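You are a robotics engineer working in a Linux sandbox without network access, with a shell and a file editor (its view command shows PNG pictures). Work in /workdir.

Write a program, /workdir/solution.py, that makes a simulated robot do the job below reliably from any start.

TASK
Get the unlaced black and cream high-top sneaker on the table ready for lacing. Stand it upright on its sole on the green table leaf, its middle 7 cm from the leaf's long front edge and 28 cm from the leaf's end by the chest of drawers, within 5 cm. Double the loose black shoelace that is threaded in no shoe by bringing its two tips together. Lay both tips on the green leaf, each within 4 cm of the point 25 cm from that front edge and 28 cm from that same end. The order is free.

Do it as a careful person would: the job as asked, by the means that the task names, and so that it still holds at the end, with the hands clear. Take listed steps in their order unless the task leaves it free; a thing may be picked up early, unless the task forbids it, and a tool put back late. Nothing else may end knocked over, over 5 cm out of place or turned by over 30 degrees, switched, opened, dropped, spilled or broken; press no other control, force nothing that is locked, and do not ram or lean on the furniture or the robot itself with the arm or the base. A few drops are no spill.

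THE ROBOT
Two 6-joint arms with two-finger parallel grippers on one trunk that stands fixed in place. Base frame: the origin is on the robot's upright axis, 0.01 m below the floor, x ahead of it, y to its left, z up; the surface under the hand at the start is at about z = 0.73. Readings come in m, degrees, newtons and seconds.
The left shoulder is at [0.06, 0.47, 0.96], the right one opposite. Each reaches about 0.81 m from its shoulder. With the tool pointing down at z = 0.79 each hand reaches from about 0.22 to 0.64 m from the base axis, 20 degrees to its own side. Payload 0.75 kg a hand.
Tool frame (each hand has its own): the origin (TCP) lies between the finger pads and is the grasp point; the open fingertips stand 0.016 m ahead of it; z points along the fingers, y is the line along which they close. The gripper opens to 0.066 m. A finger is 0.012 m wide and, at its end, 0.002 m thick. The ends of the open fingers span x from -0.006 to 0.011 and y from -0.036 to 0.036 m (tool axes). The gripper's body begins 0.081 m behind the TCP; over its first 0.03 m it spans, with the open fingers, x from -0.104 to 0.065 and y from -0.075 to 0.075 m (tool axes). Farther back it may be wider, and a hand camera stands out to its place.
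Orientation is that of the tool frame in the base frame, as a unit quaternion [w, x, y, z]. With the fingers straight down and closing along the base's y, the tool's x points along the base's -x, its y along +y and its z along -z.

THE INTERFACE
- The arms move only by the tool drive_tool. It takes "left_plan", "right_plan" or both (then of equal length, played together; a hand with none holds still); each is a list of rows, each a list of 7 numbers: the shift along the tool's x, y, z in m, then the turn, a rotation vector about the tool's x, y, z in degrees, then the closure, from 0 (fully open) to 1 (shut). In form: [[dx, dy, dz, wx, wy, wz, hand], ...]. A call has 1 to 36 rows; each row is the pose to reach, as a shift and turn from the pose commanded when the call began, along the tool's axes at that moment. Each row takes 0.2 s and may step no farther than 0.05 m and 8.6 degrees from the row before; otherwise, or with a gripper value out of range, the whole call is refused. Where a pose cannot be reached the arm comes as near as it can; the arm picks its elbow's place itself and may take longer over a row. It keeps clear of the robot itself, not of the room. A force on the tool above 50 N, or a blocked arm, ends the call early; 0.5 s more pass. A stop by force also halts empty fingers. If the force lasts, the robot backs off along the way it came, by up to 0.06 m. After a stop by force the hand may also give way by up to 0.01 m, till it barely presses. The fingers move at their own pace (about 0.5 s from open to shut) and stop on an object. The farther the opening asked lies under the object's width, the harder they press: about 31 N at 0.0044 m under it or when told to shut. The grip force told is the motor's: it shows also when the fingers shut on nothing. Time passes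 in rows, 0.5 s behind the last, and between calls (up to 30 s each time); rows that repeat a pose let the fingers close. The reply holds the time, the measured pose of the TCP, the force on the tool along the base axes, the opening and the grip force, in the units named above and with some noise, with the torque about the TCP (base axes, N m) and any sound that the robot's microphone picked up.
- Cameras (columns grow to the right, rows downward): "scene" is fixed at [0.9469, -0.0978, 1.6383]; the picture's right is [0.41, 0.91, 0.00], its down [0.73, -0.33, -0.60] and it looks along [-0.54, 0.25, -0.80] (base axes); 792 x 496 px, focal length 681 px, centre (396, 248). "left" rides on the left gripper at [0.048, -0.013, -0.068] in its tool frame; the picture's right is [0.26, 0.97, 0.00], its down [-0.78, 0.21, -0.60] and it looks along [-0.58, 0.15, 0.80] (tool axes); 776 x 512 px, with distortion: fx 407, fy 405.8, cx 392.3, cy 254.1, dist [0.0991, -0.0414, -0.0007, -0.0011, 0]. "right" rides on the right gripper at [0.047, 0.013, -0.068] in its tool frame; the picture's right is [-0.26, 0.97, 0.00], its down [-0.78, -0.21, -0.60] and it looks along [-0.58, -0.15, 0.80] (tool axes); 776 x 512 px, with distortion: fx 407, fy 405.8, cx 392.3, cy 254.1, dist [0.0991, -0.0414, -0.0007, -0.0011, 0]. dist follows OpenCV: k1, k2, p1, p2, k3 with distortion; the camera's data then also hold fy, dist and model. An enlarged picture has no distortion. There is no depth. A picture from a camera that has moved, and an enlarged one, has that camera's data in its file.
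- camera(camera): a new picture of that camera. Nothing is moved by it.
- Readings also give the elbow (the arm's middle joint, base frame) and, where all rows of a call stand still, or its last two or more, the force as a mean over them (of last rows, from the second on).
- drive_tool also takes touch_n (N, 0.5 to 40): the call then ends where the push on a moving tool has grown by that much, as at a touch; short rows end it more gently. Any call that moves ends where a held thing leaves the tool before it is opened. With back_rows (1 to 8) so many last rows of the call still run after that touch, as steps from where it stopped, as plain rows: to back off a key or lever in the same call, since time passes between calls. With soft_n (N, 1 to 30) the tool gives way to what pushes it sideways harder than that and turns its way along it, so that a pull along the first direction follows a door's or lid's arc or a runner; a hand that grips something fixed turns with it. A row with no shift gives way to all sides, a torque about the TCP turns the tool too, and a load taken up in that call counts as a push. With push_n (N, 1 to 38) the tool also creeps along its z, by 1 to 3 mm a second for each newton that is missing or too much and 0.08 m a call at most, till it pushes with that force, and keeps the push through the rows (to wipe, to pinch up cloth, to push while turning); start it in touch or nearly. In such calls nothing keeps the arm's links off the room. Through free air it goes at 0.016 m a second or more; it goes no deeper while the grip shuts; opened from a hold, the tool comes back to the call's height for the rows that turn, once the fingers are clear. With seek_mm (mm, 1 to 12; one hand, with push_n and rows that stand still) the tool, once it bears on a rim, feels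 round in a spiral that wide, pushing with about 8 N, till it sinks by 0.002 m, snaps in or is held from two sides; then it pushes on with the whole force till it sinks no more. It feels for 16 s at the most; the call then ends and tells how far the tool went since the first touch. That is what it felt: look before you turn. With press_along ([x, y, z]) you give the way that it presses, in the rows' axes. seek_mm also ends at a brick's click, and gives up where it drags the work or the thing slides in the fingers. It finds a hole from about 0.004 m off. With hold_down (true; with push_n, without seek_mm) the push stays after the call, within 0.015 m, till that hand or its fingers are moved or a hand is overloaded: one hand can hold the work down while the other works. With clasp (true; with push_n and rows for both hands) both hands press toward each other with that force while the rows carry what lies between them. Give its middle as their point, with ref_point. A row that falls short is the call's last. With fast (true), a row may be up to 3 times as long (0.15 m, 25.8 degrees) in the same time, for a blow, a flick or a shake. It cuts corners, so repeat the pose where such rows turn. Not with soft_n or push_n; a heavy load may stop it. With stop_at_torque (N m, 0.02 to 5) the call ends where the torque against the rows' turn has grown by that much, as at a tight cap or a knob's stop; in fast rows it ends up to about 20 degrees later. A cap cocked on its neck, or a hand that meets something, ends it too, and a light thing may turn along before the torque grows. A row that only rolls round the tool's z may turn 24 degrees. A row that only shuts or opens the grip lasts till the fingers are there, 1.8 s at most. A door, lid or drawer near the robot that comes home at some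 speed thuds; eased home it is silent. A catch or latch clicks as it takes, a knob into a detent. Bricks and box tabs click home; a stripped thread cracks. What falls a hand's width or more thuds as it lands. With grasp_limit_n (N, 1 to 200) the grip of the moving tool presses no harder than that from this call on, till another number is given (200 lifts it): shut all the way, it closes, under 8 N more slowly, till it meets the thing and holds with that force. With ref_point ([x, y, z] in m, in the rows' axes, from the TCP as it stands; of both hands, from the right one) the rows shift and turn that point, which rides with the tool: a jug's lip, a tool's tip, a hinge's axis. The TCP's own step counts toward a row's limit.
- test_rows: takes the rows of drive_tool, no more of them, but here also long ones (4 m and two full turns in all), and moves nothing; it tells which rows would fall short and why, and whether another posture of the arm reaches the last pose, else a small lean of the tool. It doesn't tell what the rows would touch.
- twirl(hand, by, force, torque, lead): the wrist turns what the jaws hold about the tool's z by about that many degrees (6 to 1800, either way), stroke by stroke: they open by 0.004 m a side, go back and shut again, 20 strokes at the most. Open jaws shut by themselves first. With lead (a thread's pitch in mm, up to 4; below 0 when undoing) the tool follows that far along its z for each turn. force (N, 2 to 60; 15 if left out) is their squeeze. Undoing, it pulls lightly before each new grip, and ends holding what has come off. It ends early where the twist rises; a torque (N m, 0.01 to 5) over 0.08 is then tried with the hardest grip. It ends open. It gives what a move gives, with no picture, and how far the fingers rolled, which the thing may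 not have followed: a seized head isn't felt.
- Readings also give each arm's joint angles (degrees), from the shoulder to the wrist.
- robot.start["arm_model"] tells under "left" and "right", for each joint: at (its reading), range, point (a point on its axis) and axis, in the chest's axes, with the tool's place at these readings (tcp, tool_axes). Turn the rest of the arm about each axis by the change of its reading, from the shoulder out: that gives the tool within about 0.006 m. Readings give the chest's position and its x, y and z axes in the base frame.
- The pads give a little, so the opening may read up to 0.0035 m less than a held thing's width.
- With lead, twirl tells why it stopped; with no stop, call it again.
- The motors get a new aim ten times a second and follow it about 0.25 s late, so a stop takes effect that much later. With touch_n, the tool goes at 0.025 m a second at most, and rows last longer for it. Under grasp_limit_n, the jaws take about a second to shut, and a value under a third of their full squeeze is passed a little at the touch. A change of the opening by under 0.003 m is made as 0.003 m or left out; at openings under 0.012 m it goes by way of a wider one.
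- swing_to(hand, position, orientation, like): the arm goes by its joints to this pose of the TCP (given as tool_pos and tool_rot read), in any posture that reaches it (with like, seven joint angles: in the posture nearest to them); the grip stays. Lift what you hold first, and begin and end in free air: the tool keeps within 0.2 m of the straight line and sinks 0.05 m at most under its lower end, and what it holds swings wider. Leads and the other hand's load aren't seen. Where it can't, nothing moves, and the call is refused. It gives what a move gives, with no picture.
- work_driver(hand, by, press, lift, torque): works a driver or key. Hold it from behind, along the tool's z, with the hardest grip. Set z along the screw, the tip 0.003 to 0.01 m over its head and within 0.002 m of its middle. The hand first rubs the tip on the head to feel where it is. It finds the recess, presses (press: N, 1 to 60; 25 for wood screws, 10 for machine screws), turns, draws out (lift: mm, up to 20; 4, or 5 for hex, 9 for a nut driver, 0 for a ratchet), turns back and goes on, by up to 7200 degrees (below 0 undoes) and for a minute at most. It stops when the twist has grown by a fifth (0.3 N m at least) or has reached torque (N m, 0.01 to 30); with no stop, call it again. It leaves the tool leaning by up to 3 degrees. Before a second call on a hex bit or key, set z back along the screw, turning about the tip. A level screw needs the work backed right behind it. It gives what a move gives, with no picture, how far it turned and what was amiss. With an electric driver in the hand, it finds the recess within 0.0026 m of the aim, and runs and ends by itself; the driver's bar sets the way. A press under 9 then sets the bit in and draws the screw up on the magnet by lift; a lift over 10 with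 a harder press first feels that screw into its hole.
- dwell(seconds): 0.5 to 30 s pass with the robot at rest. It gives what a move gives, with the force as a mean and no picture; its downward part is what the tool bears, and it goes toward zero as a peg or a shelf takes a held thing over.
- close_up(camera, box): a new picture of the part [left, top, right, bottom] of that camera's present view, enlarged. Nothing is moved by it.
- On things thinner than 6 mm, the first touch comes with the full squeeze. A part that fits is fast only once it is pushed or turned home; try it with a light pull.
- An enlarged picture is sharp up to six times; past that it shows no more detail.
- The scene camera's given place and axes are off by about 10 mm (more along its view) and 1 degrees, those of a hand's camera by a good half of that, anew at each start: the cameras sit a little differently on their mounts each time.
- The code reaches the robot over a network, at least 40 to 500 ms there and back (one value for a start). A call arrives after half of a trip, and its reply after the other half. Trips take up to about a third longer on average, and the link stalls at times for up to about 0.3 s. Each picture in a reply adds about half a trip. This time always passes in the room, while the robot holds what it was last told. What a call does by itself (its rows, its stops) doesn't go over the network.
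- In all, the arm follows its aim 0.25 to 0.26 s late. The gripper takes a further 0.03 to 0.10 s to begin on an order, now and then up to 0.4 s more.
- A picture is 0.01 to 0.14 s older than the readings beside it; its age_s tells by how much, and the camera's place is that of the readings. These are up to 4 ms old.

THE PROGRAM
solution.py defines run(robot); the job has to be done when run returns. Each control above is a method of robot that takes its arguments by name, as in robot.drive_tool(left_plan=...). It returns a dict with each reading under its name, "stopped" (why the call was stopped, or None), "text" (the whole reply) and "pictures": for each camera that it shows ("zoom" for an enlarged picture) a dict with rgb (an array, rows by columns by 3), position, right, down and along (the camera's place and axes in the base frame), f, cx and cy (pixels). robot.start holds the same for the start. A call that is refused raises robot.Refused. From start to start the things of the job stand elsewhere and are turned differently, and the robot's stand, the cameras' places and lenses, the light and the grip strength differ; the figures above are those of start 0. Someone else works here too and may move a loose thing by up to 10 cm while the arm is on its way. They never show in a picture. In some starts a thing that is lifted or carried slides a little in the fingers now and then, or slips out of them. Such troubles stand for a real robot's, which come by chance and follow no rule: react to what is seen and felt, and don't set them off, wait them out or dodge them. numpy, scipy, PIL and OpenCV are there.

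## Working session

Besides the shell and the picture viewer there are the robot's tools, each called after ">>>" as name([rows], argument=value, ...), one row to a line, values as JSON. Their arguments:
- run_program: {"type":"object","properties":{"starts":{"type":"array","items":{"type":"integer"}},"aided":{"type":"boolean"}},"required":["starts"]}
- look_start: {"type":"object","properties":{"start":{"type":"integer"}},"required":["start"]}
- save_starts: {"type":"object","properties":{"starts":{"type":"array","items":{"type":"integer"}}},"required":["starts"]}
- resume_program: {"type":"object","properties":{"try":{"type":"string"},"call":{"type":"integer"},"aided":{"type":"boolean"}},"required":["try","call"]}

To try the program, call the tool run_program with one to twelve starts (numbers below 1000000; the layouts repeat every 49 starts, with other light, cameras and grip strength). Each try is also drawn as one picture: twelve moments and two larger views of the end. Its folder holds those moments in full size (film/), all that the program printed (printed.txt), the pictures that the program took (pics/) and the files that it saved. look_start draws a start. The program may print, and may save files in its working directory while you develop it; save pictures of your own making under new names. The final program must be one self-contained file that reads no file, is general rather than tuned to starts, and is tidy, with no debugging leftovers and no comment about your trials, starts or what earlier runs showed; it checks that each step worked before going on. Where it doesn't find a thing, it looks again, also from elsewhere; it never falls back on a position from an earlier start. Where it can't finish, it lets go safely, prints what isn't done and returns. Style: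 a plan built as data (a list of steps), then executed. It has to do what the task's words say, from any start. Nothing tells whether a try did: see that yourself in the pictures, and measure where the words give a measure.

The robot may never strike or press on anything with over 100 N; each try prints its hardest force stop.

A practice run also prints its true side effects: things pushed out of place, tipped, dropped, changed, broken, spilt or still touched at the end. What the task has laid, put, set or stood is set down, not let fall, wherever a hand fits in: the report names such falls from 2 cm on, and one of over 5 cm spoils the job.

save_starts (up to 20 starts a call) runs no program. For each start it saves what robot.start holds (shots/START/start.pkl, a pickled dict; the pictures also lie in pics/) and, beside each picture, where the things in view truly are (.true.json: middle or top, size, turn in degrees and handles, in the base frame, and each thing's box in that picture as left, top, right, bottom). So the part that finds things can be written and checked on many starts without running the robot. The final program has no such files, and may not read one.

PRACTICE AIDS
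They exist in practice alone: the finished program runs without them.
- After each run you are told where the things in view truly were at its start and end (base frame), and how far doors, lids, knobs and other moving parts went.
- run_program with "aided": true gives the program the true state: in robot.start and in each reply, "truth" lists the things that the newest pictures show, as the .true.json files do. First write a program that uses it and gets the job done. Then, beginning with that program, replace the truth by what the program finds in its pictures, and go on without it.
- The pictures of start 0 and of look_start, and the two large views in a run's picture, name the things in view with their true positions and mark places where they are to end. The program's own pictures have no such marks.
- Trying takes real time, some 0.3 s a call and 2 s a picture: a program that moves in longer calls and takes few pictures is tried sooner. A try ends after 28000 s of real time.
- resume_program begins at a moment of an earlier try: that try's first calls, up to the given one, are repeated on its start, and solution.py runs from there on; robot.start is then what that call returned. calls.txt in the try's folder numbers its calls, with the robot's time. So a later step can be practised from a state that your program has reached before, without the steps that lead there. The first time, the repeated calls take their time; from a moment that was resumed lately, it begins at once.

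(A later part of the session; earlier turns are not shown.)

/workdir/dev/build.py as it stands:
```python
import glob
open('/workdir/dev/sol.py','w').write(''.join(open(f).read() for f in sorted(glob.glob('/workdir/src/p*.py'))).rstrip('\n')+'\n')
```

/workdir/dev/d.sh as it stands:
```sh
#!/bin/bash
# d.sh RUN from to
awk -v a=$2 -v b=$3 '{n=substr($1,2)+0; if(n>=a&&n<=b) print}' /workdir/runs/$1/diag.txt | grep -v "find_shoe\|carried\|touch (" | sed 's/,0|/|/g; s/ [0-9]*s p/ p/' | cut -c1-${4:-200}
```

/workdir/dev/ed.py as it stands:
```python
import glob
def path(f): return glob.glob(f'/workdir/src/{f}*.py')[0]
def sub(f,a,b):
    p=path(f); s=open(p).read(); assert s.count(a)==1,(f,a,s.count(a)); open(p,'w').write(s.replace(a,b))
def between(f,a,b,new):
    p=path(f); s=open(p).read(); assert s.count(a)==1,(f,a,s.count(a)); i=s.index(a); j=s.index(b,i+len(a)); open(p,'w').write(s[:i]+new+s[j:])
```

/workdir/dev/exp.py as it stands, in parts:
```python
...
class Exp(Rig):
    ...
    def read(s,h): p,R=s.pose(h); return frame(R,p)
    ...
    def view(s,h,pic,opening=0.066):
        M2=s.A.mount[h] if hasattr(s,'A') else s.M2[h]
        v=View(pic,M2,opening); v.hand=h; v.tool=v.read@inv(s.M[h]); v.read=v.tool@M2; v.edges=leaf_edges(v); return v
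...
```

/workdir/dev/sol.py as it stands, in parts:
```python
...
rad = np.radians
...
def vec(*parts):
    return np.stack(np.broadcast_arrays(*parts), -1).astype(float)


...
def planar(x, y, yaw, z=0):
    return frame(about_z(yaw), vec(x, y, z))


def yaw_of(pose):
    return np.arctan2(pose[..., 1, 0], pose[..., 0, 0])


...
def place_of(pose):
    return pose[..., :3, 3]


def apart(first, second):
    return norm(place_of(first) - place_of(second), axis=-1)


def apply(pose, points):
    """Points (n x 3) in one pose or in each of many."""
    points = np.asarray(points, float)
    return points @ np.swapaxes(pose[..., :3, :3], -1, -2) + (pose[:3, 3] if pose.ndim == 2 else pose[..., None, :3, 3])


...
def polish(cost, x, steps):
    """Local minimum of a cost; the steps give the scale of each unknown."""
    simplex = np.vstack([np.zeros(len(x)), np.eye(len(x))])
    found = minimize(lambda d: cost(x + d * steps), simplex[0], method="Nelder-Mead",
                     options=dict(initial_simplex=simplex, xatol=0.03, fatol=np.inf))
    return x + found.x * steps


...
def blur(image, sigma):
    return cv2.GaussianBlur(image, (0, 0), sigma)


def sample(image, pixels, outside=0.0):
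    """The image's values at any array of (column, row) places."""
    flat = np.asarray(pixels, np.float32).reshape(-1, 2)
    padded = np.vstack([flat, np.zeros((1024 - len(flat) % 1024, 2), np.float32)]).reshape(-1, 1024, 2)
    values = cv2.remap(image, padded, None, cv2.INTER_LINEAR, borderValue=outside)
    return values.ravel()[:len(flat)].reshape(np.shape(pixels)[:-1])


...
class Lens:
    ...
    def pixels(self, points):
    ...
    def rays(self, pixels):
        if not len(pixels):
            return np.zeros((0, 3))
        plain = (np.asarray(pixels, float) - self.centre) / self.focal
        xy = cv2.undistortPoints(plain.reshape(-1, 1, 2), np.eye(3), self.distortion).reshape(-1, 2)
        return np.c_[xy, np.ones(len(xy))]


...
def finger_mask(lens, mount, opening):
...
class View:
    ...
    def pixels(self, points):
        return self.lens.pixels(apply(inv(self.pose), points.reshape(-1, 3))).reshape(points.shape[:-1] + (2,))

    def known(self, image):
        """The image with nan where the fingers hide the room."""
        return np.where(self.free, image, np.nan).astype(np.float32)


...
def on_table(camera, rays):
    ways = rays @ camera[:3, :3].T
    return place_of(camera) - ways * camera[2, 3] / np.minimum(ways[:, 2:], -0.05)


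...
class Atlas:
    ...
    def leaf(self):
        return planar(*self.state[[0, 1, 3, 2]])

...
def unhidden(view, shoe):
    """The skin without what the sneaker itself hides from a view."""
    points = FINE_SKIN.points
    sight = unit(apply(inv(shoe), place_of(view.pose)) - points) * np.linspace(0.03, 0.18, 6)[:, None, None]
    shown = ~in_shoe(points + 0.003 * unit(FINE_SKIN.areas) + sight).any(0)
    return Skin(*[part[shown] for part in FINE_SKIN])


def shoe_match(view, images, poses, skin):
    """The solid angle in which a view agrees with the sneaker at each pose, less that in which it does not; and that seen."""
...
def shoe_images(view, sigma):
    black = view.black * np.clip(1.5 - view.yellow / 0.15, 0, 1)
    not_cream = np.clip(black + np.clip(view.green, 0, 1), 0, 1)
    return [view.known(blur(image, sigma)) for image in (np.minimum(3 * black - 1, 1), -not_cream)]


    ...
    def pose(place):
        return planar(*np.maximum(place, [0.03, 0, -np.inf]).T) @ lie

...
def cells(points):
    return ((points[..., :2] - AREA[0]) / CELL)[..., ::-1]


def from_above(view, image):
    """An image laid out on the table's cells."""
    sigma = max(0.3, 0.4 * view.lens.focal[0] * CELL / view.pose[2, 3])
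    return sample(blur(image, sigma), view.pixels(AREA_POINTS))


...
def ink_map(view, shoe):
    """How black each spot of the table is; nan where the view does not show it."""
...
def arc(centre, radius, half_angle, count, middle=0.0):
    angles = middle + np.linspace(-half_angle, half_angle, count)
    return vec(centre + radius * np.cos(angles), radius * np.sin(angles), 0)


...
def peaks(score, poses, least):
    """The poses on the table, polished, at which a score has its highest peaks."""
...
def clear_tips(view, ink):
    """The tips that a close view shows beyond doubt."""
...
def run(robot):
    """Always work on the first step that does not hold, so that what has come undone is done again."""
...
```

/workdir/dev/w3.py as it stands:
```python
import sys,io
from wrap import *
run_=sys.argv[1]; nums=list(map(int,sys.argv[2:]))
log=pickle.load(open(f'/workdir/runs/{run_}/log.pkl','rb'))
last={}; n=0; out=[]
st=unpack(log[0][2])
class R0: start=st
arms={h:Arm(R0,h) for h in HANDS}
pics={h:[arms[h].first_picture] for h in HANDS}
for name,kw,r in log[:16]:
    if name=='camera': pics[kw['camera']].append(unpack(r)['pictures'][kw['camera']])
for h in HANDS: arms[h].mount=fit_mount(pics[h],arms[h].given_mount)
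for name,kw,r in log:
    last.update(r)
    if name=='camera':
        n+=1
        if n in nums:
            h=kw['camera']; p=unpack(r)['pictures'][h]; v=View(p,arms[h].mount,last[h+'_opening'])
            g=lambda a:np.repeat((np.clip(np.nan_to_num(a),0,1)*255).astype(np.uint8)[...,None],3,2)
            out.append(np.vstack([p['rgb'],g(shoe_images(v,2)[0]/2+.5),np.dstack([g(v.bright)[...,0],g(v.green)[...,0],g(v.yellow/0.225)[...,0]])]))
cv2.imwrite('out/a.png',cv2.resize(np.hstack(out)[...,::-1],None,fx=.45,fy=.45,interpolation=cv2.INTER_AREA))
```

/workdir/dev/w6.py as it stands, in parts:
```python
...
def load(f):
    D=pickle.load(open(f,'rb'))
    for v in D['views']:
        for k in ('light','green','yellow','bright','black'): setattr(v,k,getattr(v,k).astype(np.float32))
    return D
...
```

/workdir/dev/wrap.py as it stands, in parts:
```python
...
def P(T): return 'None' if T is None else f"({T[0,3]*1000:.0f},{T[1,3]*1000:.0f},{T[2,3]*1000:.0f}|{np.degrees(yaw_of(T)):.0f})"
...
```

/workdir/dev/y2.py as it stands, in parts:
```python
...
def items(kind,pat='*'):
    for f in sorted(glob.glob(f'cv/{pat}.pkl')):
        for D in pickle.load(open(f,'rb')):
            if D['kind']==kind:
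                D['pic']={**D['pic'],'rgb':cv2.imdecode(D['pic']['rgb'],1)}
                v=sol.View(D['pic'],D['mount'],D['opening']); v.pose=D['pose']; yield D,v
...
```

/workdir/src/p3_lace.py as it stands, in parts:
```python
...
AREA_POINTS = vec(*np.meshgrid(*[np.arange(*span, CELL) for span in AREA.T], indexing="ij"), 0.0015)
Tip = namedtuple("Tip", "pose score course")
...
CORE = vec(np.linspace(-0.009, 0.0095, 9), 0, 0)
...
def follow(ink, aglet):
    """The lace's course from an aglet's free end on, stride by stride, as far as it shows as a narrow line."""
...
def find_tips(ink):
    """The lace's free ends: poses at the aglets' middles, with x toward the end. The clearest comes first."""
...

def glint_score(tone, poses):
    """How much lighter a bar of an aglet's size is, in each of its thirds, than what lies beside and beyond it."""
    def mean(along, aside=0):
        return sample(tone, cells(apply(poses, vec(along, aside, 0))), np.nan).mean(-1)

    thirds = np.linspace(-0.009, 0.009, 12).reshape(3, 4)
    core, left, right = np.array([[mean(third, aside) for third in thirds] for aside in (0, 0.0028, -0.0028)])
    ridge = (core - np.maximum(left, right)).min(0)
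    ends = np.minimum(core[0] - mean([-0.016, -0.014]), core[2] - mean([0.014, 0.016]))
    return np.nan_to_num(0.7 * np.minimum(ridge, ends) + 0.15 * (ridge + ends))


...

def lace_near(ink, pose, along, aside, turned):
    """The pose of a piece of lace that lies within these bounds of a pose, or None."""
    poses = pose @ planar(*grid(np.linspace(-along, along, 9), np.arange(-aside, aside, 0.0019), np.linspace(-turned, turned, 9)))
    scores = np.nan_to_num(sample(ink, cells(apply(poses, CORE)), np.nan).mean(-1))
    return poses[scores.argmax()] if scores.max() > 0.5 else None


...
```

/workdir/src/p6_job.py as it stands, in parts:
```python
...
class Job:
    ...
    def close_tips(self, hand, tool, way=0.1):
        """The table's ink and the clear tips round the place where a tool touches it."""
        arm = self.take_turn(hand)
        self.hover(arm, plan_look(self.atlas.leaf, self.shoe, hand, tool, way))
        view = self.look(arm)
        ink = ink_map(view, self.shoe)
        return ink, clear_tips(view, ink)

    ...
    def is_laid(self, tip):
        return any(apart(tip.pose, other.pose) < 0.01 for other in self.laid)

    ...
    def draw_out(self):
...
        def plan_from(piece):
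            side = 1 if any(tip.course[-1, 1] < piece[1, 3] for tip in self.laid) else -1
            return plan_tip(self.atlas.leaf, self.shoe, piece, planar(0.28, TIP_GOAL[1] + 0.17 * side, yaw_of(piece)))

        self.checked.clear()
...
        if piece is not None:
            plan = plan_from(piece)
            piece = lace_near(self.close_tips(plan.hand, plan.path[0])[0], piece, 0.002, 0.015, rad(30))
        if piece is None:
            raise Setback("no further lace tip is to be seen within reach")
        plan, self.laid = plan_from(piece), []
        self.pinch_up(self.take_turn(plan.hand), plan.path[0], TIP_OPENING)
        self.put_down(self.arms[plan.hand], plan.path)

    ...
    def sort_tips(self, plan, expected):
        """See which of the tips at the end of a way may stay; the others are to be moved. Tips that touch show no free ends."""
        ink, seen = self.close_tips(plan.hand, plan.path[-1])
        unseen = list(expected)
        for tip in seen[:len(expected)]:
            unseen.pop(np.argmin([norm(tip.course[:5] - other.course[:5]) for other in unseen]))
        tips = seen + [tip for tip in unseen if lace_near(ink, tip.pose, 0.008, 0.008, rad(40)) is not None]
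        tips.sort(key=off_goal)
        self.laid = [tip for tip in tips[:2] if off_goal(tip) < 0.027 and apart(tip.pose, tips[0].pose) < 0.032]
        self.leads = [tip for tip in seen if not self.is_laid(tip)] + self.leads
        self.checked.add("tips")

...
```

```bash
cd /workdir/dev; export OMP_NUM_THREADS=1; cat > y3.py <<'E'
from y2 import *
def short_score(tone,poses):
    def mean(along,aside=0): return sample(tone,cells(apply(poses,vec(along,aside,0))),np.nan).mean(-1)
    halves=np.linspace(-0.003,0.003,6).reshape(2,3)
    core,left,right=np.array([[mean(h,a) for h in halves] for a in (0,0.0028,-0.0028)])
    ridge=(core-np.maximum(left,right)).min(0)
    return np.nan_to_num(ridge)
res=[]
for k,(D,v) in enumerate(items('tips')):
    if k%2!=int(sys.argv[1]): continue
    ink=ink_map(v,D['shoe']); seen=clear_tips(v,ink)
    tone=from_above(v,np.log(v.light+0.1)-0.42*v.green); raw=tone.copy()
    spots=AREA_POINTS[(ink>0.15)&(tone-blur(tone,3)>0.05)]
    tone[np.isnan(ink)|(abs(AREA_POINTS[...,0]-0.15)>0.141)|(AREA_POINTS[...,1]<0.004)]=np.nan
    poses=planar(spots[:,:1],spots[:,1:2],rad(np.arange(0,180,12))).reshape(-1,4,4)
    fits=peaks(partial(short_score,tone),poses,0.15)
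    crop=lambda T,im:sample(im,cells(apply(T,vec(*np.meshgrid(np.arange(-.03,.0301,.001),np.arange(-.02,.0201,.001)),0).reshape(-1,3))),np.nan).reshape(41,61).astype(np.float16)
    gr=from_above(v,v.green)
    def d(T,U): 
        q=apply(inv(U),place_of(T)); return np.hypot(max(abs(q[0])-0.012,0),q[1])
    res.append(dict(run=D['run'],n=D['n'],
        true=[dict(vis=bool(np.isfinite(sample(tone,cells(apply(T,CORE)),np.nan)).all()),seen=any(d(s.pose,T)<0.008 for s in seen),short=max([float(short_score(tone,f)) for f in fits if d(f,T)<0.007] or [0]),tone=crop(T,raw),ink=crop(T,ink),dist=float(apart(T,v.pose))) for T in D['tips']],
        fits=[dict(s=float(short_score(tone,f)),ok=any(d(f,T)<0.009 for T in D['tips']),p=P(f),tone=crop(f,raw),ink=crop(f,ink),green=crop(f,gr),dist=float(apart(f,v.pose))) for f in fits],
        false=[P(s.pose)+f'{s.score:.2f}' for s in seen if not any(d(s.pose,T)<0.012 for T in D['tips'])]))
pickle.dump(res,open(f'out/y3_{sys.argv[1]}.pkl','wb'))
E
(python3 y3.py 0 & python3 y3.py 1; wait) 2>&1 | tail -5; cat > y4.py <<'E'
import pickle,numpy as np,cv2
R=sum([pickle.load(open(f'out/y3_{i}.pkl','rb')) for i in (0,1)],[])
T=[(r,t) for r in R for t in r['true'] if t['vis']]
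print(len(R),'views',len(T),'visible',sum(t['seen'] for r,t in T),'seen; false',[(r['run'][-6:],r['n'],r['false']) for r in R if r['false']])
print('short on true',np.percentile([t['short'] for r,t in T],[5,10,25,50,90]).round(2))
miss=[(r,t) for r,t in T if not t['seen']]
print('missed',[(round(t['short'],2),round(t['dist'],2)) for r,t in miss])
F=sorted([(r,f) for r in R for f in r['fits'] if not f['ok']],key=lambda a:-a[1]['s'])
print('false short',[round(f['s'],2) for r,f in F[:40]],len(F))
def im(t):
    a=t['tone'].astype(np.float32); a=np.nan_to_num((a-np.nanmedian(a))/1.0+.5); return np.pad(np.vstack([a,np.nan_to_num(t['ink'].astype(np.float32),nan=.5)]),2,constant_values=1)
def rows(L,n):
    L=L[:n*12]; L=L+[L[0]*0]*(n*12-len(L)); return np.vstack([np.hstack(L[i*12:i*12+12]) for i in range(n)])
cv2.imwrite('out/a.png',cv2.resize((np.clip(np.vstack([rows([im(t) for r,t in miss],3),rows([im(f) for r,f in F],2)]),0,1)*255).astype(np.uint8),None,fx=1.7,fy=1.7))
E
python3 y4.py
```

```text
357 views 395 visible 371 seen; false [('107828', 27, ['(304,283,0|93)0.30']), ('107828', 37, ['(304,194,0|-86)0.30']), ('107828', 131, ['(304,224,0|-93)0.30']), ('107828', 143, ['(249,218,0|-160)0.33']), ('tart27', 18, ['(303,194,0|94)0.25']), ('tart27', 22, ['(292,331,0|-85)0.28']), ('107828', 42, ['(248,217,0|-159)0.37']), ('107828', 76, ['(248,217,0|-159)0.45']), ('107828', 108, ['(248,218,0|-162)0.39']), ('127440', 41, ['(294,220,0|-99)0.32'])]
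short on true [0.26 0.31 0.42 0.57 0.81]
missed [(0.87, 0.22), (0.87, 0.22), (0.49, 0.24), (0.42, 0.21), (0.86, 0.2), (0.54, 0.2), (0.44, 0.2), (0.46, 0.23), (0.44, 0.26), (0.29, 0.22), (0.45, 0.3), (0.71, 0.23), (0.63, 0.2), (0.49, 0.2), (0.71, 0.2), (0.46, 0.26), (0.53, 0.27), (0.62, 0.27), (0.48, 0.27), (0.92, 0.25), (0.46, 0.27), (0.4, 0.23), (0.54, 0.19), (0.49, 0.23)]
false short [0.49, 0.45, 0.45, 0.37, 0.32, 0.32, 0.31, 0.29, 0.29, 0.29, 0.28, 0.28, 0.28, 0.27, 0.27, 0.27, 0.27, 0.26, 0.26, 0.25, 0.25, 0.25, 0.25, 0.24, 0.24, 0.24, 0.24, 0.24, 0.24, 0.24, 0.24, 0.24, 0.24, 0.23, 0.23, 0.23, 0.23, 0.23, 0.23, 0.23] 344
```

View /workdir/dev/out/a.png

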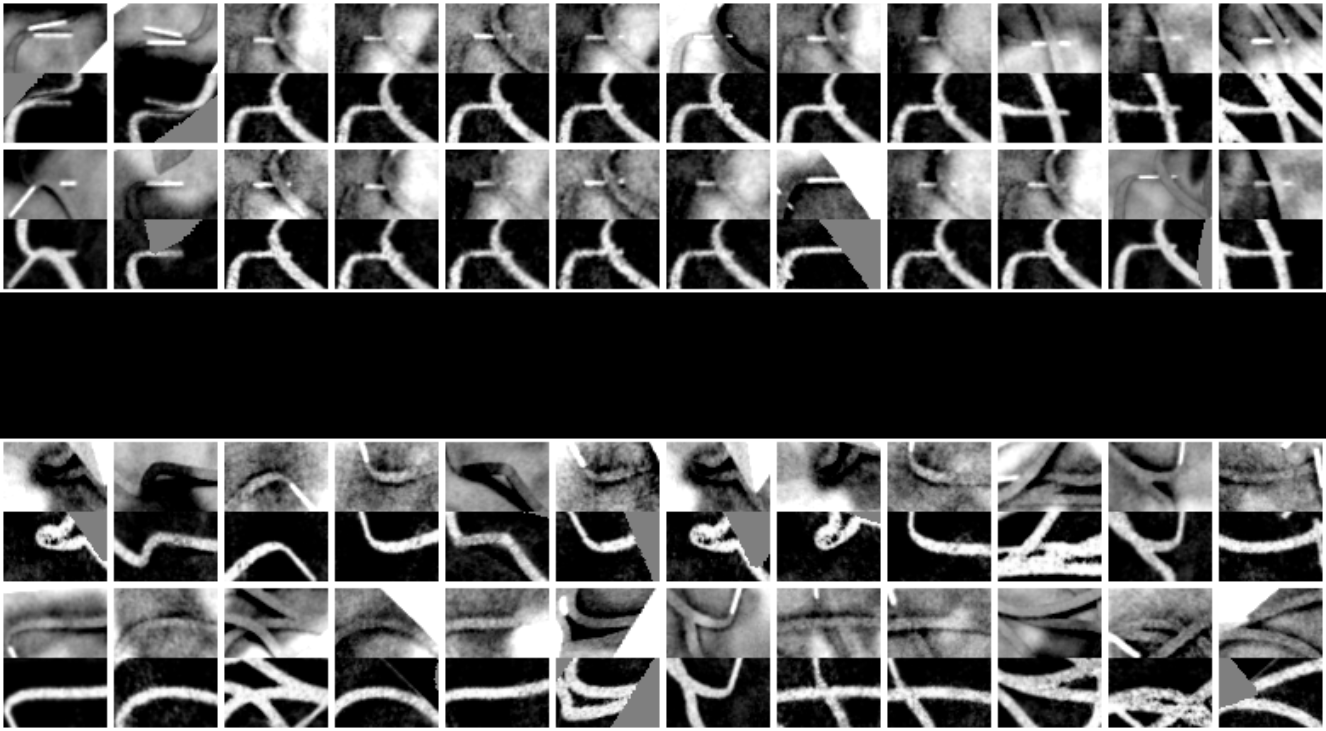

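```bash
cd /workdir/dev; export OMP_NUM_THREADS=1; cat > y5.py <<'E'
import pickle,numpy as np,warnings
warnings.simplefilter('ignore')
from sol import *
R=sum([pickle.load(open(f'out/y3_{i}.pkl','rb')) for i in (0,1)],[])
S=lambda im,p:sample(im.astype(np.float32),p[...,:2]*1000+[30,20],np.nan)
for name,f in dict(ring7=lambda t:np.median(S(t,arc(0,0.007,3,12))),ring10=lambda t:np.median(S(t,arc(0,0.01,3,12))),mean8=lambda t:np.mean(S(t,arc(0,0.008,3,16))),
                   ends=lambda t:min(S(t,vec([-.016,-.014],0,0)).mean(),S(t,vec([.016,.014],0,0)).mean()),
                   both=lambda t:max(np.median(S(t,arc(0,0.008,3,12))),min(S(t,vec([-.016,-.014],0,0)).mean(),S(t,vec([.016,.014],0,0)).mean()))).items():
    sc=lambda x:np.nan_to_num(min(x['s'],S(x['tone'],vec(np.linspace(-.003,.003,6),0,0)).mean()-f(x['tone'])))
    F=sorted([sc(x) for r in R for x in r['fits'] if not x['ok']])[::-1]
    T=[]; M=[]
    for r in R:
        for t in r['true']:
            if t['vis']:
                v=max([sc(x) for x in r['fits'] if x['s']==t['short']] or [0]); T.append(v)
                if not t['seen']: M.append(v)
    print(name,'false',np.round(F[:8],2),'true pct',np.percentile(T,[5,10,25,50]).round(2),'missed',np.sort(M).round(2)[:12])
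E
python3 y5.py
```

```text
ring7 false [0.42 0.39 0.37 0.32 0.32 0.29 0.28 0.28] true pct [0.25 0.29 0.37 0.5 ] missed [0.29 0.32 0.34 0.35 0.35 0.37 0.38 0.4  0.41 0.42 0.44 0.45]
ring10 false [0.37 0.37 0.31 0.29 0.28 0.27 0.27 0.25] true pct [0.22 0.28 0.36 0.5 ] missed [0.18 0.29 0.33 0.36 0.39 0.39 0.4  0.41 0.42 0.42 0.44 0.45]
mean8 false [0.4  0.37 0.36 0.32 0.32 0.29 0.28 0.27] true pct [0.24 0.28 0.37 0.49] missed [0.27 0.29 0.29 0.39 0.4  0.4  0.42 0.42 0.44 0.44 0.46 0.47]
ends false [0.45 0.37 0.34 0.32 0.32 0.31 0.29 0.27] true pct [0.19 0.25 0.36 0.51] missed [0.04 0.29 0.34 0.4  0.42 0.44 0.44 0.46 0.46 0.46 0.47 0.48]
both false [0.37 0.37 0.34 0.32 0.3  0.29 0.25 0.24] true pct [0.19 0.24 0.34 0.48] missed [0.04 0.29 0.34 0.35 0.37 0.4  0.41 0.42 0.43 0.44 0.44 0.45]
```

```bash
cd /workdir/dev; export OMP_NUM_THREADS=1; PYTHONPATH=. python3 - <<'E'
from ed import sub
import re
s=open('/workdir/src/p3_lace.py').read()
a=s.index('def glint_score'); b=s.index('def lace_near')
s=s[:a]+'''def along_bar(tone, poses, along, aside=0):
    return sample(tone, cells(apply(poses, vec(along, aside, 0))), np.nan).mean(-1)


def sheen(tone, poses, parts):
    """The tone of each part of a bar as wide as an aglet, and by how much they all are lighter than what lies beside them."""
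    core, left, right = np.array([[along_bar(tone, poses, part, aside) for part in parts] for aside in (0, 0.0028, -0.0028)])
    return core, (core - np.maximum(left, right)).min(0)


def whole_glint(tone, poses):
    core, ridge = sheen(tone, poses, np.linspace(-0.009, 0.009, 12).reshape(3, 4))
    ends = np.minimum(core[0] - along_bar(tone, poses, [-0.016, -0.014]), core[2] - along_bar(tone, poses, [0.014, 0.016]))
    return np.nan_to_num(0.7 * np.minimum(ridge, ends) + 0.15 * (ridge + ends))


def part_glint(tone, poses):
    """Of an aglet that a strand lies across only a stub shows, which has to be twice as plain."""
    core, ridge = sheen(tone, poses, np.linspace(-0.003, 0.003, 6).reshape(2, 3))
    around = np.median(sample(tone, cells(apply(poses, arc(0, 0.01, 3, 12))), np.nan), -1)
    return np.nan_to_num(np.minimum(ridge, core.mean(0) - around)) / 2


def find_glints(view, ink):
    """Aglets on the leaf, told from close by through their metal sheen, also where they touch the lace. Whole ones come first."""
    def inked(pose, points):
        return sample(smooth, cells(apply(pose, points))).mean()

    tone = from_above(view, np.log(view.light + 0.1) - 0.42 * view.green)
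    smooth, spots = blur(np.nan_to_num(ink), 1.2), AREA_POINTS[(ink > 0.15) & (tone - blur(tone, 3) > 0.05)]
    tone[np.isnan(ink) | (abs(AREA_POINTS[..., 0] - 0.15) > 0.141) | (AREA_POINTS[..., 1] < 0.004)] = np.nan
    poses = planar(spots[:, :1], spots[:, 1:2], rad(np.arange(0, 180, 8))).reshape(-1, 4, 4)
    for score in (partial(whole_glint, tone), partial(part_glint, tone)):
        for fit in peaks(score, poses, 0.19):
            fit = max(fit, fit @ planar(0, 0, np.pi), key=lambda pose: inked(pose, CORE / 2 - [0.018, 0, 0]))
            if inked(fit, CORE) > 0.35:
                yield Tip(fit, float(score(fit)), follow(smooth, fit))


def clear_tips(view, ink):
    """The tips that a close view shows beyond doubt."""
    tips = [tip for tip in find_tips(ink) if tip.score > 0.25]
    for glint in find_glints(view, ink):
        if all((abs(apply(inv(tip.pose), place_of(glint.pose))) > [0.024, 0.005, 1]).any() for tip in tips):
            tips.append(glint)
    return tips


'''+s[b:]
open('/workdir/src/p3_lace.py','w').write(s)
sub('p6','''the others are to be moved. Tips that touch show no free ends."""''','''the others are to be moved or looked for.
        The tip that was seen there before may now lie under the other's lace."""''')
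sub('p6','''[tip for tip in unseen if lace_near(''','''[tip for tip in unseen if self.is_laid(tip) and lace_near(''')
sub('p6','''self.leads = [tip for tip in seen if not self.is_laid(tip)] + self.leads''','''self.leads = [tip for tip in seen + unseen if not self.is_laid(tip)] + self.leads''')
sub('p6','''            piece = lace_near(self.close_tips(plan.hand, plan.path[0])[0], piece, 0.002, 0.015, rad(30))
''','''            ink, seen = self.close_tips(plan.hand, plan.path[0])
            self.leads = [tip for tip in seen if not self.is_laid(tip)]
            if self.leads and not self.drawn_blank:
                return
            piece = lace_near(ink, piece, 0.002, 0.015, rad(30))
''')
E
grep -n "def next_tip" -A52 ../src/p6_job.py
```

```text
345:    def next_tip(self):
346-        for wider in (None, False, True):
347-            if wider is not None:
348-                self.overview(wider)
349-            while self.leads:
350-                lead = self.leads.pop(0)
351-                with suppress(OutOfReach):
352-                    found = None if self.is_laid(lead) else self.home_in(lead)
353-                    if found:
354-                        return found
355-        return None, None
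356-
357-    def draw_out(self):
358-        """A tip that does not show lies under the sneaker or in a loop, so the lace by the sneaker is drawn aside."""
359-        def plan_from(piece):
360-            side = 1 if any(tip.course[-1, 1] < piece[1, 3] for tip in self.laid) else -1
361-            return plan_tip(self.atlas.leaf, self.shoe, piece, planar(0.28, TIP_GOAL[1] + 0.17 * side, yaw_of(piece)))
362-
363-        self.checked.clear()
364-        piece = None if self.shoe is None else piece_by(self.shoe, self.lace, self.laid)
365-        if piece is not None:
366-            plan = plan_from(piece)
367-            ink, seen = self.close_tips(plan.hand, plan.path[0])
368-            self.leads = [tip for tip in seen if not self.is_laid(tip)]
369-            if self.leads and not self.drawn_blank:
370-                return
371-            piece = lace_near(ink, piece, 0.002, 0.015, rad(30))
372-        if piece is None:
373-            raise Setback("no further lace tip is to be seen within reach")
374-        plan, self.laid = plan_from(piece), []
375-        self.pinch_up(self.take_turn(plan.hand), plan.path[0], TIP_OPENING)
376-        self.put_down(self.arms[plan.hand], plan.path)
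377-
378-    def lay_tip(self):
379-        tip, plan = self.next_tip()
380-        if tip is None:
381-            return self.draw_out()
382-        arm = self.arms[plan.hand]
383-        self.leads = [lead for lead in self.leads if apart(lead.pose, tip.pose) > 0.04]
384-        self.checked.clear()
385-        if off_goal(tip) < 0.022 and all(apart(tip.pose, other.pose) < 0.027 for other in self.laid):
386-            return self.laid.append(tip)
387-        self.leads.insert(0, tip)
388-        self.pinch_up(arm, plan.path[0], TIP_OPENING)
389-        if not 0.0007 < arm.opening < 0.005:
390-            raise Setback("the aglet is not between the fingers")
391-        self.leads.pop(0)
392-        self.put_down(arm, plan.path)
393-        expected = self.laid + [moved_to(tip, place_of(plan.path[-1] @ inv(plan.path[0]) @ tip.pose)[:2])]
394-        self.sort_tips(plan, expected)
395-        self.released = expected[-1] if len(self.laid) < len(expected) else None
396-
397-    def sort_tips(self, plan, expected):
```

```bash
cd /workdir/dev; export OMP_NUM_THREADS=1; PYTHONPATH=. python3 - <<'E'
from ed import sub
sub('p6','''            ink, seen = self.close_tips(plan.hand, plan.path[0])
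            self.leads = [tip for tip in seen if not self.is_laid(tip)]
            if self.leads and not self.drawn_blank:
                return
            piece = lace_near(ink, piece, 0.002, 0.015, rad(30))
''','''            piece = lace_near(self.close_tips(plan.hand, plan.path[0])[0], piece, 0.002, 0.015, rad(30))
''')
E
python3 build.py; cat > y6.py <<'E'
from y2 import *
import warnings; warnings.simplefilter('error')
def d(T,U): 
    q=apply(inv(U),place_of(T)); return np.hypot(max(abs(q[0])-0.012,0),q[1])
n=m=0
for k,(D,v) in enumerate(items('tips')):
    if k%2!=int(sys.argv[1]): continue
    ink=ink_map(v,D['shoe']); seen=clear_tips(v,ink); tag=f"{D['run'][:4]}{D['run'][9:]} p{D['n']}"
    own=[int(np.argmin([d(s.pose,T) for T in D['tips']])) if D['tips'] and min(d(s.pose,T) for T in D['tips'])<0.012 else -1 for s in seen]
    for s,o in zip(seen,own):
        if o<0: print(tag,'false',P(s.pose),f'{s.score:.2f}')
    for i,T in enumerate(D['tips']):
        if own.count(i)>1: print(tag,'DUP',[P(s.pose)+f'{s.score:.2f}' for s in seen],[P(T) for T in D['tips']])
        if np.isfinite(sample(ink,cells(apply(T,CORE)),np.nan)).all():
            n+=1
            if i not in own: m+=1; print(tag,'miss',P(T))
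print(n,m)
E
(python3 y6.py 0 & python3 y6.py 1; wait) 2>&1 | sort | tail -50; python3 - <<'E'
import subprocess,cv2,numpy as np
out=[]
for r,n in (('046_start147033',5),('046_start186222',11),('046_start200929',5),('046_start186222',5)):
    subprocess.run(['python3','w3.py',r,str(n)]); out.append(cv2.imread('out/a.png'))
cv2.imwrite('out/a.png',np.hstack(out))
E
```

```text
Traceback (most recent call last):
Traceback (most recent call last):
Traceback (most recent call last):
Traceback (most recent call last):
Traceback (most recent call last):
Traceback (most recent call last):
Traceback (most recent call last):
Traceback (most recent call last):
Traceback (most recent call last):
Traceback (most recent call last):
Traceback (most recent call last):
Traceback (most recent call last):
Traceback (most recent call last):
Traceback (most recent call last):
Traceback (most recent call last):
Traceback (most recent call last):
Traceback (most recent call last):
Traceback (most recent call last):
Traceback (most recent call last):
Traceback (most recent call last):
Traceback (most recent call last):
Traceback (most recent call last):
Traceback (most recent call last):
Traceback (most recent call last):
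Traceback (most recent call last):
Traceback (most recent call last):
Traceback (most recent call last):
Traceback (most recent call last):
Traceback (most recent call last):
Traceback (most recent call last):
Traceback (most recent call last):
Traceback (most recent call last):
Traceback (most recent call last):
Traceback (most recent call last):
Traceback (most recent call last):
Traceback (most recent call last):
Traceback (most recent call last):
Traceback (most recent call last):
Traceback (most recent call last):
Traceback (most recent call last):
Traceback (most recent call last):
Traceback (most recent call last):
Traceback (most recent call last):
Traceback (most recent call last):
Traceback (most recent call last):
Traceback (most recent call last):
Traceback (most recent call last):
Traceback (most recent call last):
Traceback (most recent call last):
Traceback (most recent call last):
```

View /workdir/dev/out/a.png

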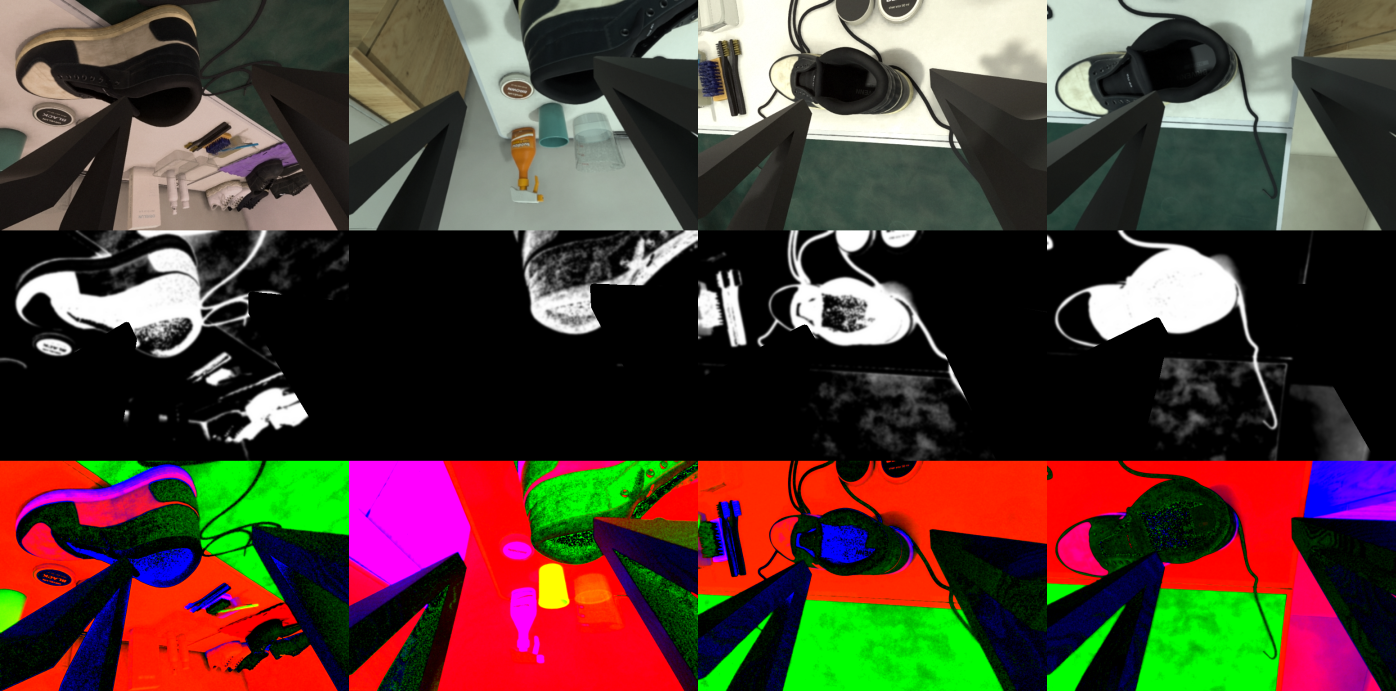

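```bash
cd /workdir/dev; export OMP_NUM_THREADS=1; sed -i "s/warnings.simplefilter('error')/warnings.simplefilter('error',RuntimeWarning)/" y6.py; (python3 y6.py 0 & python3 y6.py 1; wait) 2>&1 | sort | tail -40 | cut -c1-150
cat > y7.py <<'E'
from y2 import *
rows=[]
for D,v in items('shoe'):
    rgb=blur(D['pic']['rgb'].astype(np.float32),0.7); f=finger_mask(v.lens,D['mount'],D['opening']); g=rgb[f>0]+.5; rgb/=np.median(g/g.mean(1,keepdims=True),axis=0)
    t=np.log(rgb[...,1]+4)-np.log(rgb[...,0]+4); leaf=(blur(t,2)>0.12)&v.free&(rgb.mean(2)<140)
    yy,xx=np.mgrid[0:512:8,0:776:8]; q=on_table(v.pose,v.lens.rays(vec(xx.ravel(),yy.ravel()))); geo=((q[:,0]>0)&(q[:,0]<.3)&(q[:,1]>0)).reshape(xx.shape)
    share=(leaf[::8,::8]&geo).sum()/max(1,leaf[::8,::8].sum())
    skin=unhidden(v,D['shoe']); y0=v.yellow; fits=[]
    best=polish(lambda p:-shoe_match(v,shoe_images.c if 0 else (im:=D.setdefault('im',None) or D.__setitem__('im',shoe_images(v,0.8/v.pose[2,3])) or D['im']),planar(*p),skin)[0],np.r_[D['shoe'][:2,3],yaw_of(D['shoe'])],np.array([.002,.002,.02]))
    for k in (1e-3,0.4,0.7,1.0):
        v.yellow=y0*np.clip(v.light/k,0,1); s,n=shoe_match(v,shoe_images(v,0.8/v.pose[2,3]),planar(*best),skin); fits.append(s/max(n,1e-3))
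    rows.append((leaf.sum(),np.median(t[leaf]) if leaf.any() else 0,share,*fits))
R=np.array(rows); big=R[R[:,0]>25000]
print(len(R),'real leaf shade',np.percentile(big[big[:,2]>.6,1],[0,5,50,100]),'false',big[big[:,2]<=.6,:3])
for i in range(3,7): print(np.sort(R[:,i])[:14].round(2),np.median(R[:,i]).round(2))
E
python3 y7.py
```

```text
040_27 p18 false (303,194,0|94) 0.25
040_27 p22 false (292,331,0|-85) 0.28
041_107828 p25 miss (263,302,2|128)
041_107828 p25 miss (269,303,2|-41)
041_107828 p27 false (304,283,0|93) 0.30
041_107828 p37 false (304,194,0|-86) 0.30
041_112740 p35 miss (250,300,1|129)
042_107828 p108 false (248,218,0|-162) 0.39
042_107828 p131 false (304,224,0|-93) 0.30
042_107828 p143 false (249,218,0|-160) 0.33
042_107828 p42 false (248,217,0|-159) 0.37
042_107828 p76 false (248,217,0|-159) 0.45
042_127440 p22 miss (311,310,1|11)
042_127440 p23 miss (311,310,1|10)
042_127440 p40 miss (311,310,1|10)
042_127440 p41 false (294,220,0|-99) 0.32
042_127440 p41 miss (311,310,1|10)
042_127440 p53 miss (261,272,1|118)
045_122528 p66 miss (242,317,2|3)
045_122528 p73 miss (291,275,2|-7)
045_122528 p78 miss (291,275,2|-7)
045_122528 p79 miss (291,275,2|-7)
045_122528 p80 miss (291,275,2|-7)
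045_122528 p81 miss (291,275,2|-7)
045_122528 p95 miss (291,275,2|-7)
046_147033 p46 miss (227,240,2|-41)
046_147033 p52 miss (227,240,2|-41)
211 7
217 10
241 real leaf shade [0.232 0.257 0.293 0.387] false [[25304.        0.155     0.   ]]
[-0.01  0.5   0.52  0.54  0.54  0.56  0.59  0.6   0.6   0.6   0.62  0.65  0.69  0.69] 0.89
[-0.01  0.5   0.53  0.57  0.6   0.6   0.6   0.63  0.65  0.7   0.73  0.74  0.74  0.76] 0.91
[-0.01  0.5   0.53  0.57  0.6   0.6   0.6   0.63  0.65  0.7   0.73  0.74  0.74  0.76] 0.91
[-0.01  0.5   0.53  0.57  0.6   0.6   0.6   0.63  0.65  0.7   0.73  0.74  0.74  0.76] 0.91
```

```bash
cd /workdir/dev; export OMP_NUM_THREADS=1; PYTHONPATH=. python3 - <<'E'
from ed import sub
sub('p1','''        if leaf.sum() > 25000:''','''        if leaf.sum() > 25000 and np.median(tint[..., 1][leaf]) > 0.2:''')
sub('p1','''self.yellow = -tint[..., 2]''','''self.yellow = -tint[..., 2] * np.minimum(self.light / 0.4, 1)''')
E
python3 build.py; cat > y8.py <<'E'
from y2 import *
rows=[]
for k,(D,v) in enumerate(items('shoe')):
    if k%2!=int(sys.argv[1]): continue
    skin=unhidden(v,D['shoe']); im=shoe_images(v,0.8/v.pose[2,3])
    best=polish(lambda p:-shoe_match(v,im,planar(*p),skin)[0],np.r_[D['shoe'][:2,3],yaw_of(D['shoe'])],np.array([.002,.002,.02]))
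    s,n=shoe_match(v,im,planar(*best),skin); fit=s/max(n,1e-3)
    if fit<0.66:
        g=lambda a:np.repeat((np.clip(np.nan_to_num(a),0,1)*255).astype(np.uint8)[...,None],3,2)
        rgb=D['pic']['rgb'].copy(); q=v.pixels(apply(planar(*best),skin.points[~skin.cream][::2])).astype(int)
        m=g(im[0]/2+.5).copy()
        for p in q: cv2.circle(m,(int(np.clip(p[0],-9,999)),int(np.clip(p[1],-9,999))),2,(255,0,0),-1)
        rows.append((fit,D['run']+f" p{D['n']}",np.vstack([rgb,m,np.dstack([g(v.bright)[...,0],g(v.green)[...,0],g(v.yellow/0.225)[...,0]])])))
pickle.dump(rows,open(f'out/y8_{sys.argv[1]}.pkl','wb'))
E
(python3 y8.py 0 & python3 y8.py 1; wait); python3 - <<'E'
import pickle,cv2,numpy as np
R=sorted(sum([pickle.load(open(f'out/y8_{i}.pkl','rb')) for i in (0,1)],[]),key=lambda r:r[0])
print([(round(float(r[0]),2),r[1]) for r in R])
cv2.imwrite('out/a.png',cv2.resize(np.hstack([r[2] for r in R[:6]])[...,::-1],None,fx=.3,fy=.3,interpolation=cv2.INTER_AREA))
E
```

```text
[(0.5, '040_start88520 p38'), (0.53, '040_start88520 p32'), (0.55, '040_start88520 p21'), (0.6, '040_start88520 p26'), (0.6, '041_start88520 p12'), (0.6, '040_start88520 p37'), (0.64, '040_start88520 p27'), (0.65, '040_start88520 p16')]
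```

View /workdir/dev/out/a.png

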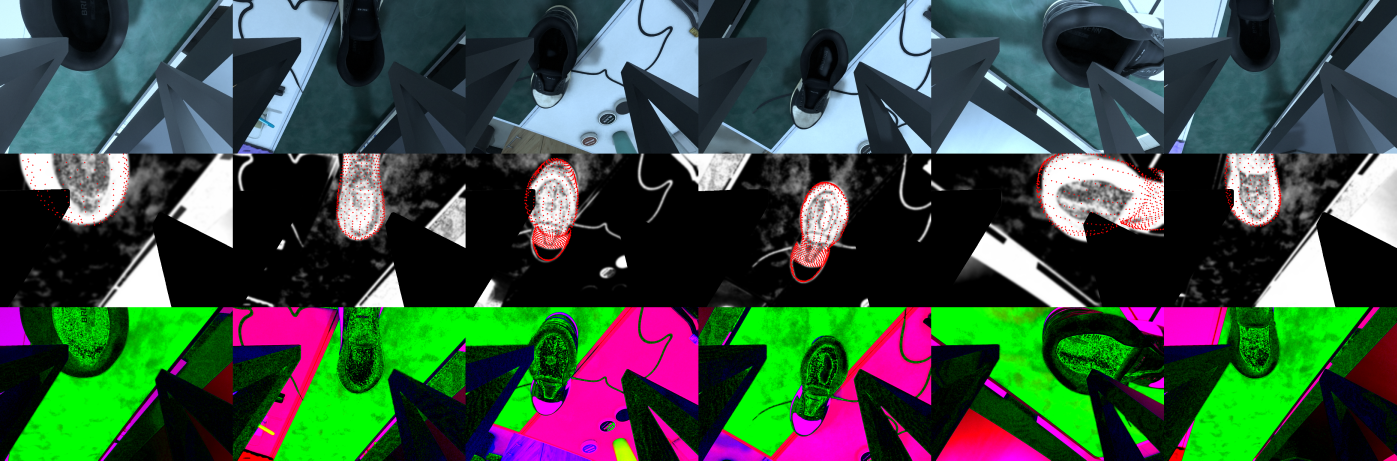

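```bash
cd /workdir/dev; export OMP_NUM_THREADS=1; cat > y9.py <<'E'
from y2 import *
def images(view,sigma,lo,hi):
    black=np.maximum(view.black*np.clip(1.5-view.yellow/0.15,0,1),np.clip((hi-view.light)/(hi-lo),0,1))
    nc=np.clip(black+np.clip(view.green,0,1),0,1)
    return [view.known(blur(i,sigma)) for i in (np.minimum(3*black-1,1),-nc)]
rows=[]
for k,(D,v) in enumerate(items('shoe')):
    if k%2!=int(sys.argv[1]): continue
    skin=unhidden(v,D['shoe']); r=[]; y1=v.yellow; y0=y1/np.maximum(np.minimum(v.light/0.4,1),1e-6)
    for y,lo,hi in ((y1,-1,-.5),(y0,.15,.3),(y0,.2,.4),(y1,.15,.3),(y1,.2,.4)):
        v.yellow=y; im=images(v,0.8/v.pose[2,3],lo,hi)
        best=planar(*polish(lambda p:-shoe_match(v,im,planar(*p),skin)[0],np.r_[D['shoe'][:2,3],yaw_of(D['shoe'])],np.array([.002,.002,.02])))
        s,n=shoe_match(v,im,best,skin); r.append((s/max(n,1e-3),1000*apart(best@COLLAR,D['shoe']@COLLAR)))
    rows.append(r)
np.save(f'out/y9_{sys.argv[1]}.npy',rows)
E
(python3 y9.py 0 & python3 y9.py 1; wait); python3 - <<'E'
import numpy as np
R=np.concatenate([np.load(f'out/y9_{i}.npy') for i in (0,1)])
for i in range(5): print(np.sort(R[:,i,0])[:10].round(2),np.median(R[:,i,0]).round(2),np.percentile(R[:,i,1],[50,90,98,100]).round(1))
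E
```

```text
[0.5  0.53 0.55 0.6  0.6  0.6  0.64 0.65 0.71 0.72] 0.92 [ 4.5  8.1 10.7 15.1]
[0.71 0.72 0.76 0.77 0.77 0.78 0.79 0.8  0.8  0.82] 0.93 [ 4.4  8.3 11.2 16.6]
[0.72 0.77 0.78 0.79 0.81 0.83 0.83 0.84 0.84 0.84] 0.93 [ 4.4  8.4 11.2 16.5]
[0.71 0.72 0.76 0.77 0.77 0.78 0.79 0.8  0.8  0.83] 0.93 [ 4.4  8.2 11.2 16.6]
[0.72 0.77 0.78 0.79 0.81 0.83 0.83 0.84 0.84 0.85] 0.93 [ 4.4  8.4 11.2 16.5]
```

```bash
cd /workdir/dev; export OMP_NUM_THREADS=1; PYTHONPATH=. python3 - <<'E'
from ed import sub
sub('p1','''self.yellow = -tint[..., 2] * np.minimum(self.light / 0.4, 1)''','''self.yellow = -tint[..., 2]''')
sub('p2','''def shoe_images(view, sigma):
    black = view.black * np.clip(1.5 - view.yellow / 0.15, 0, 1)
''','''def shoe_images(view, sigma):
    """How well each pixel agrees with the sneaker's black and with its cream. The darkest are black whatever their tint."""
    black = np.maximum(view.black * np.clip(1.5 - view.yellow / 0.15, 0, 1), np.clip(2 - 5 * view.light, 0, 1))
''')
E
python3 build.py; (python3 w4.py 045 040 > out/w4a.txt & python3 w4.py 046 031 > out/w4b.txt; wait); cut -c1-130 out/w4a.txt out/w4b.txt | head -8; cat w4.py | tail -8;  ./d.sh 046_start186222 14 130 130; awk '($1>=19 && $1<=28)||($1>=64&&$1<=72)' ../runs/046_start186222/moves.txt; grep find_shoe ../runs/046_start186222/diag.txt | head -9 | cut -c1-100
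```

```text
24 [[0.8   3.05  1.833 0.125]
 [0.83  3.152 1.833 0.125]] [[0.59  1.414 1.    0.   ]
 [0.78  1.414 1.    0.   ]] [[0.89  6.325 2.    1.   ]
 [0.89  6.325 2.    1.   ]]
24 [[0.795 2.9   1.958 0.292]
 [0.829 2.99  1.958 0.292]] [[0.59 1.   1.   0.  ]
 [0.8  1.   1.   0.  ]] [[0.87  7.071 2.    1.   ]
 [0.88  7.071 2.    2.   ]]
        hits=sum(any(norm(p-q)<25 for p in f(le)) for q in f(tr))
        return float(re.search(r'fit (\S+)',l)[1]),norm((a[0]-a[1])[:2]),hits,len(f(le))-hits
    return run_,parse(open(f'/workdir/runs/{run_}/diag.txt').read()),parse(o.getvalue())
rs=[f.split('/')[3] for p in sys.argv[1:] for f in sorted(glob.glob(f'/workdir/runs/{p}*/log.pkl'))]
res=Pool(2).map(one,rs)
for r in res:
    if len(r)==2 or r[2][0]<0.72 or r[2][1]>9 or r[1][2]!=r[2][2]: print(r[0],*[np.array(x) for x in r[1:]])
A=np.array([r[1:] for r in res if len(r)==3]); print(len(A),A.mean(0),A.min(0),A.max(0))
[14 p4] stock shoe (385,243|106) true (383,242,76|105)t0 leads (224,500|99)1.7 (167,27|46)2.0 (292,71|91)0.2 true (223,500,1|100)t
[14 p4] plan_shoe right 10.3 (424,124,124|18) 24 -> (271,294,124|38) 24
[27 p6] PRINT stand the sneaker at its place: a finger landed on the sneaker
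[44 p10] stock shoe (384,238|102) true (381,237,76|101)t0 leads (224,500|99)1.2 (167,28|49)2.2 true (223,500,1|100)t2 (166,28,1|47
[44 p10] plan_shoe right 10.9 (419,118,127|-166) 24 -> (269,288,127|-146) 24
[48 p11] PRINT stand the sneaker at its place: the sneaker is not where it was
[58 p15] stock shoe (384,238|102) true (381,237,76|101)t0 leads (224,500|101)1.0 (167,28|47)2.2 true (223,500,1|100)t2 (166,28,1|4
[58 p15] plan_shoe right 11.7 (414,117,124|14) 24 -> (264,285,124|34) 24
[71 p17] PRINT stand the sneaker at its place: a finger landed on the sneaker
[88 p21] stock shoe (382,235|98) true (379,234,76|97)t0 leads (224,500|100)1.0 (167,28|50)2.0 (293,69|92)0.2 true (223,500,1|100)t
[88 p21] plan_shoe right 12.2 (394,116,124|-14) 16 -> (246,277,124|6) 16
[102 p23] grip right 0.0292 (395,116,125|-15) [-5. -3.  6.]
[102 p23]    peek pinch (375,236,79|101)t2 o29.2
[104 p23] flex -3 [-4. -2. -7.] 29.0
[104 p23]    peek flex (390,246,126|100)t19 o17.4
[119 p23] flex 7 [14. 18.  7.] 36.0
[119 p23]    peek flex (200,398,107|121)t20 o17.6
19 r err [-3. -2. -3.] F 7 z 185 elb 36 o66.0 reach
22 r err [1. 0. 5.] F 25 z 175 elb 33 o50.0 reach
23 r err [ 0.  1. -1.] F 26 z 155 elb 32 o50.0 reach
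24 r err [ 1. -0.  1.] F 27 z 144 elb 31 o50.0 reach
25 r err [ 2. -1.  6.] F 26 z 139 elb 29 o49.9 reach
26 r err [ 3. -0.  5.] F 26 z 138 elb 28 o49.8 reach
27 r err [ 1.  1. 12.] F 24 z 136 elb 26 o49.4 reach
64 r err [-1. -1. -2.] F 8 z 185 elb 40 o66.0 reach
67 r err [-0. -1.  5.] F 24 z 175 elb 38 o50.0 reach
68 r err [3. 0. 3.] F 10 z 159 elb 37 o50.0 reach
69 r err [0. 0. 1.] F 23 z 145 elb 37 o49.9 reach
70 r err [3. 0. 5.] F 23 z 138 elb 34 o49.8 reach
71 r err [ 1.  1. 11.] F 19 z 136 elb 33 o49.4 reach
[14 28s p4]   find_shoe (385,243,0|106) fit 0.86 seen 0.2459 true (383,242,76|105)t0
[18 48s p5]   find_shoe (385,243,0|106) fit 0.94 seen 0.1921 true (383,242,76|105)t0
[20 50s p6]   find_shoe (384,242,0|107) fit 0.96 seen 0.3248 true (383,242,76|105)t0
[44 93s p10]   find_shoe (384,238,0|102) fit 0.86 seen 0.2452 true (381,237,76|101)t0
[48 111s p11]   find_shoe (385,240,0|104) fit -0.01 seen 0.1850 true (381,237,76|101)t0
[58 131s p15]   find_shoe (384,238,0|102) fit 0.86 seen 0.2462 true (381,237,76|101)t0
[63 153s p16]   find_shoe (383,238,0|102) fit 0.93 seen 0.1867 true (381,237,76|101)t0
[65 156s p17]   find_shoe (383,239,0|101) fit 0.97 seen 0.3186 true (381,237,76|101)t0
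[88 198s p21]   find_shoe (382,235,0|98) fit 0.86 seen 0.2467 true (379,234,76|97)t0
```

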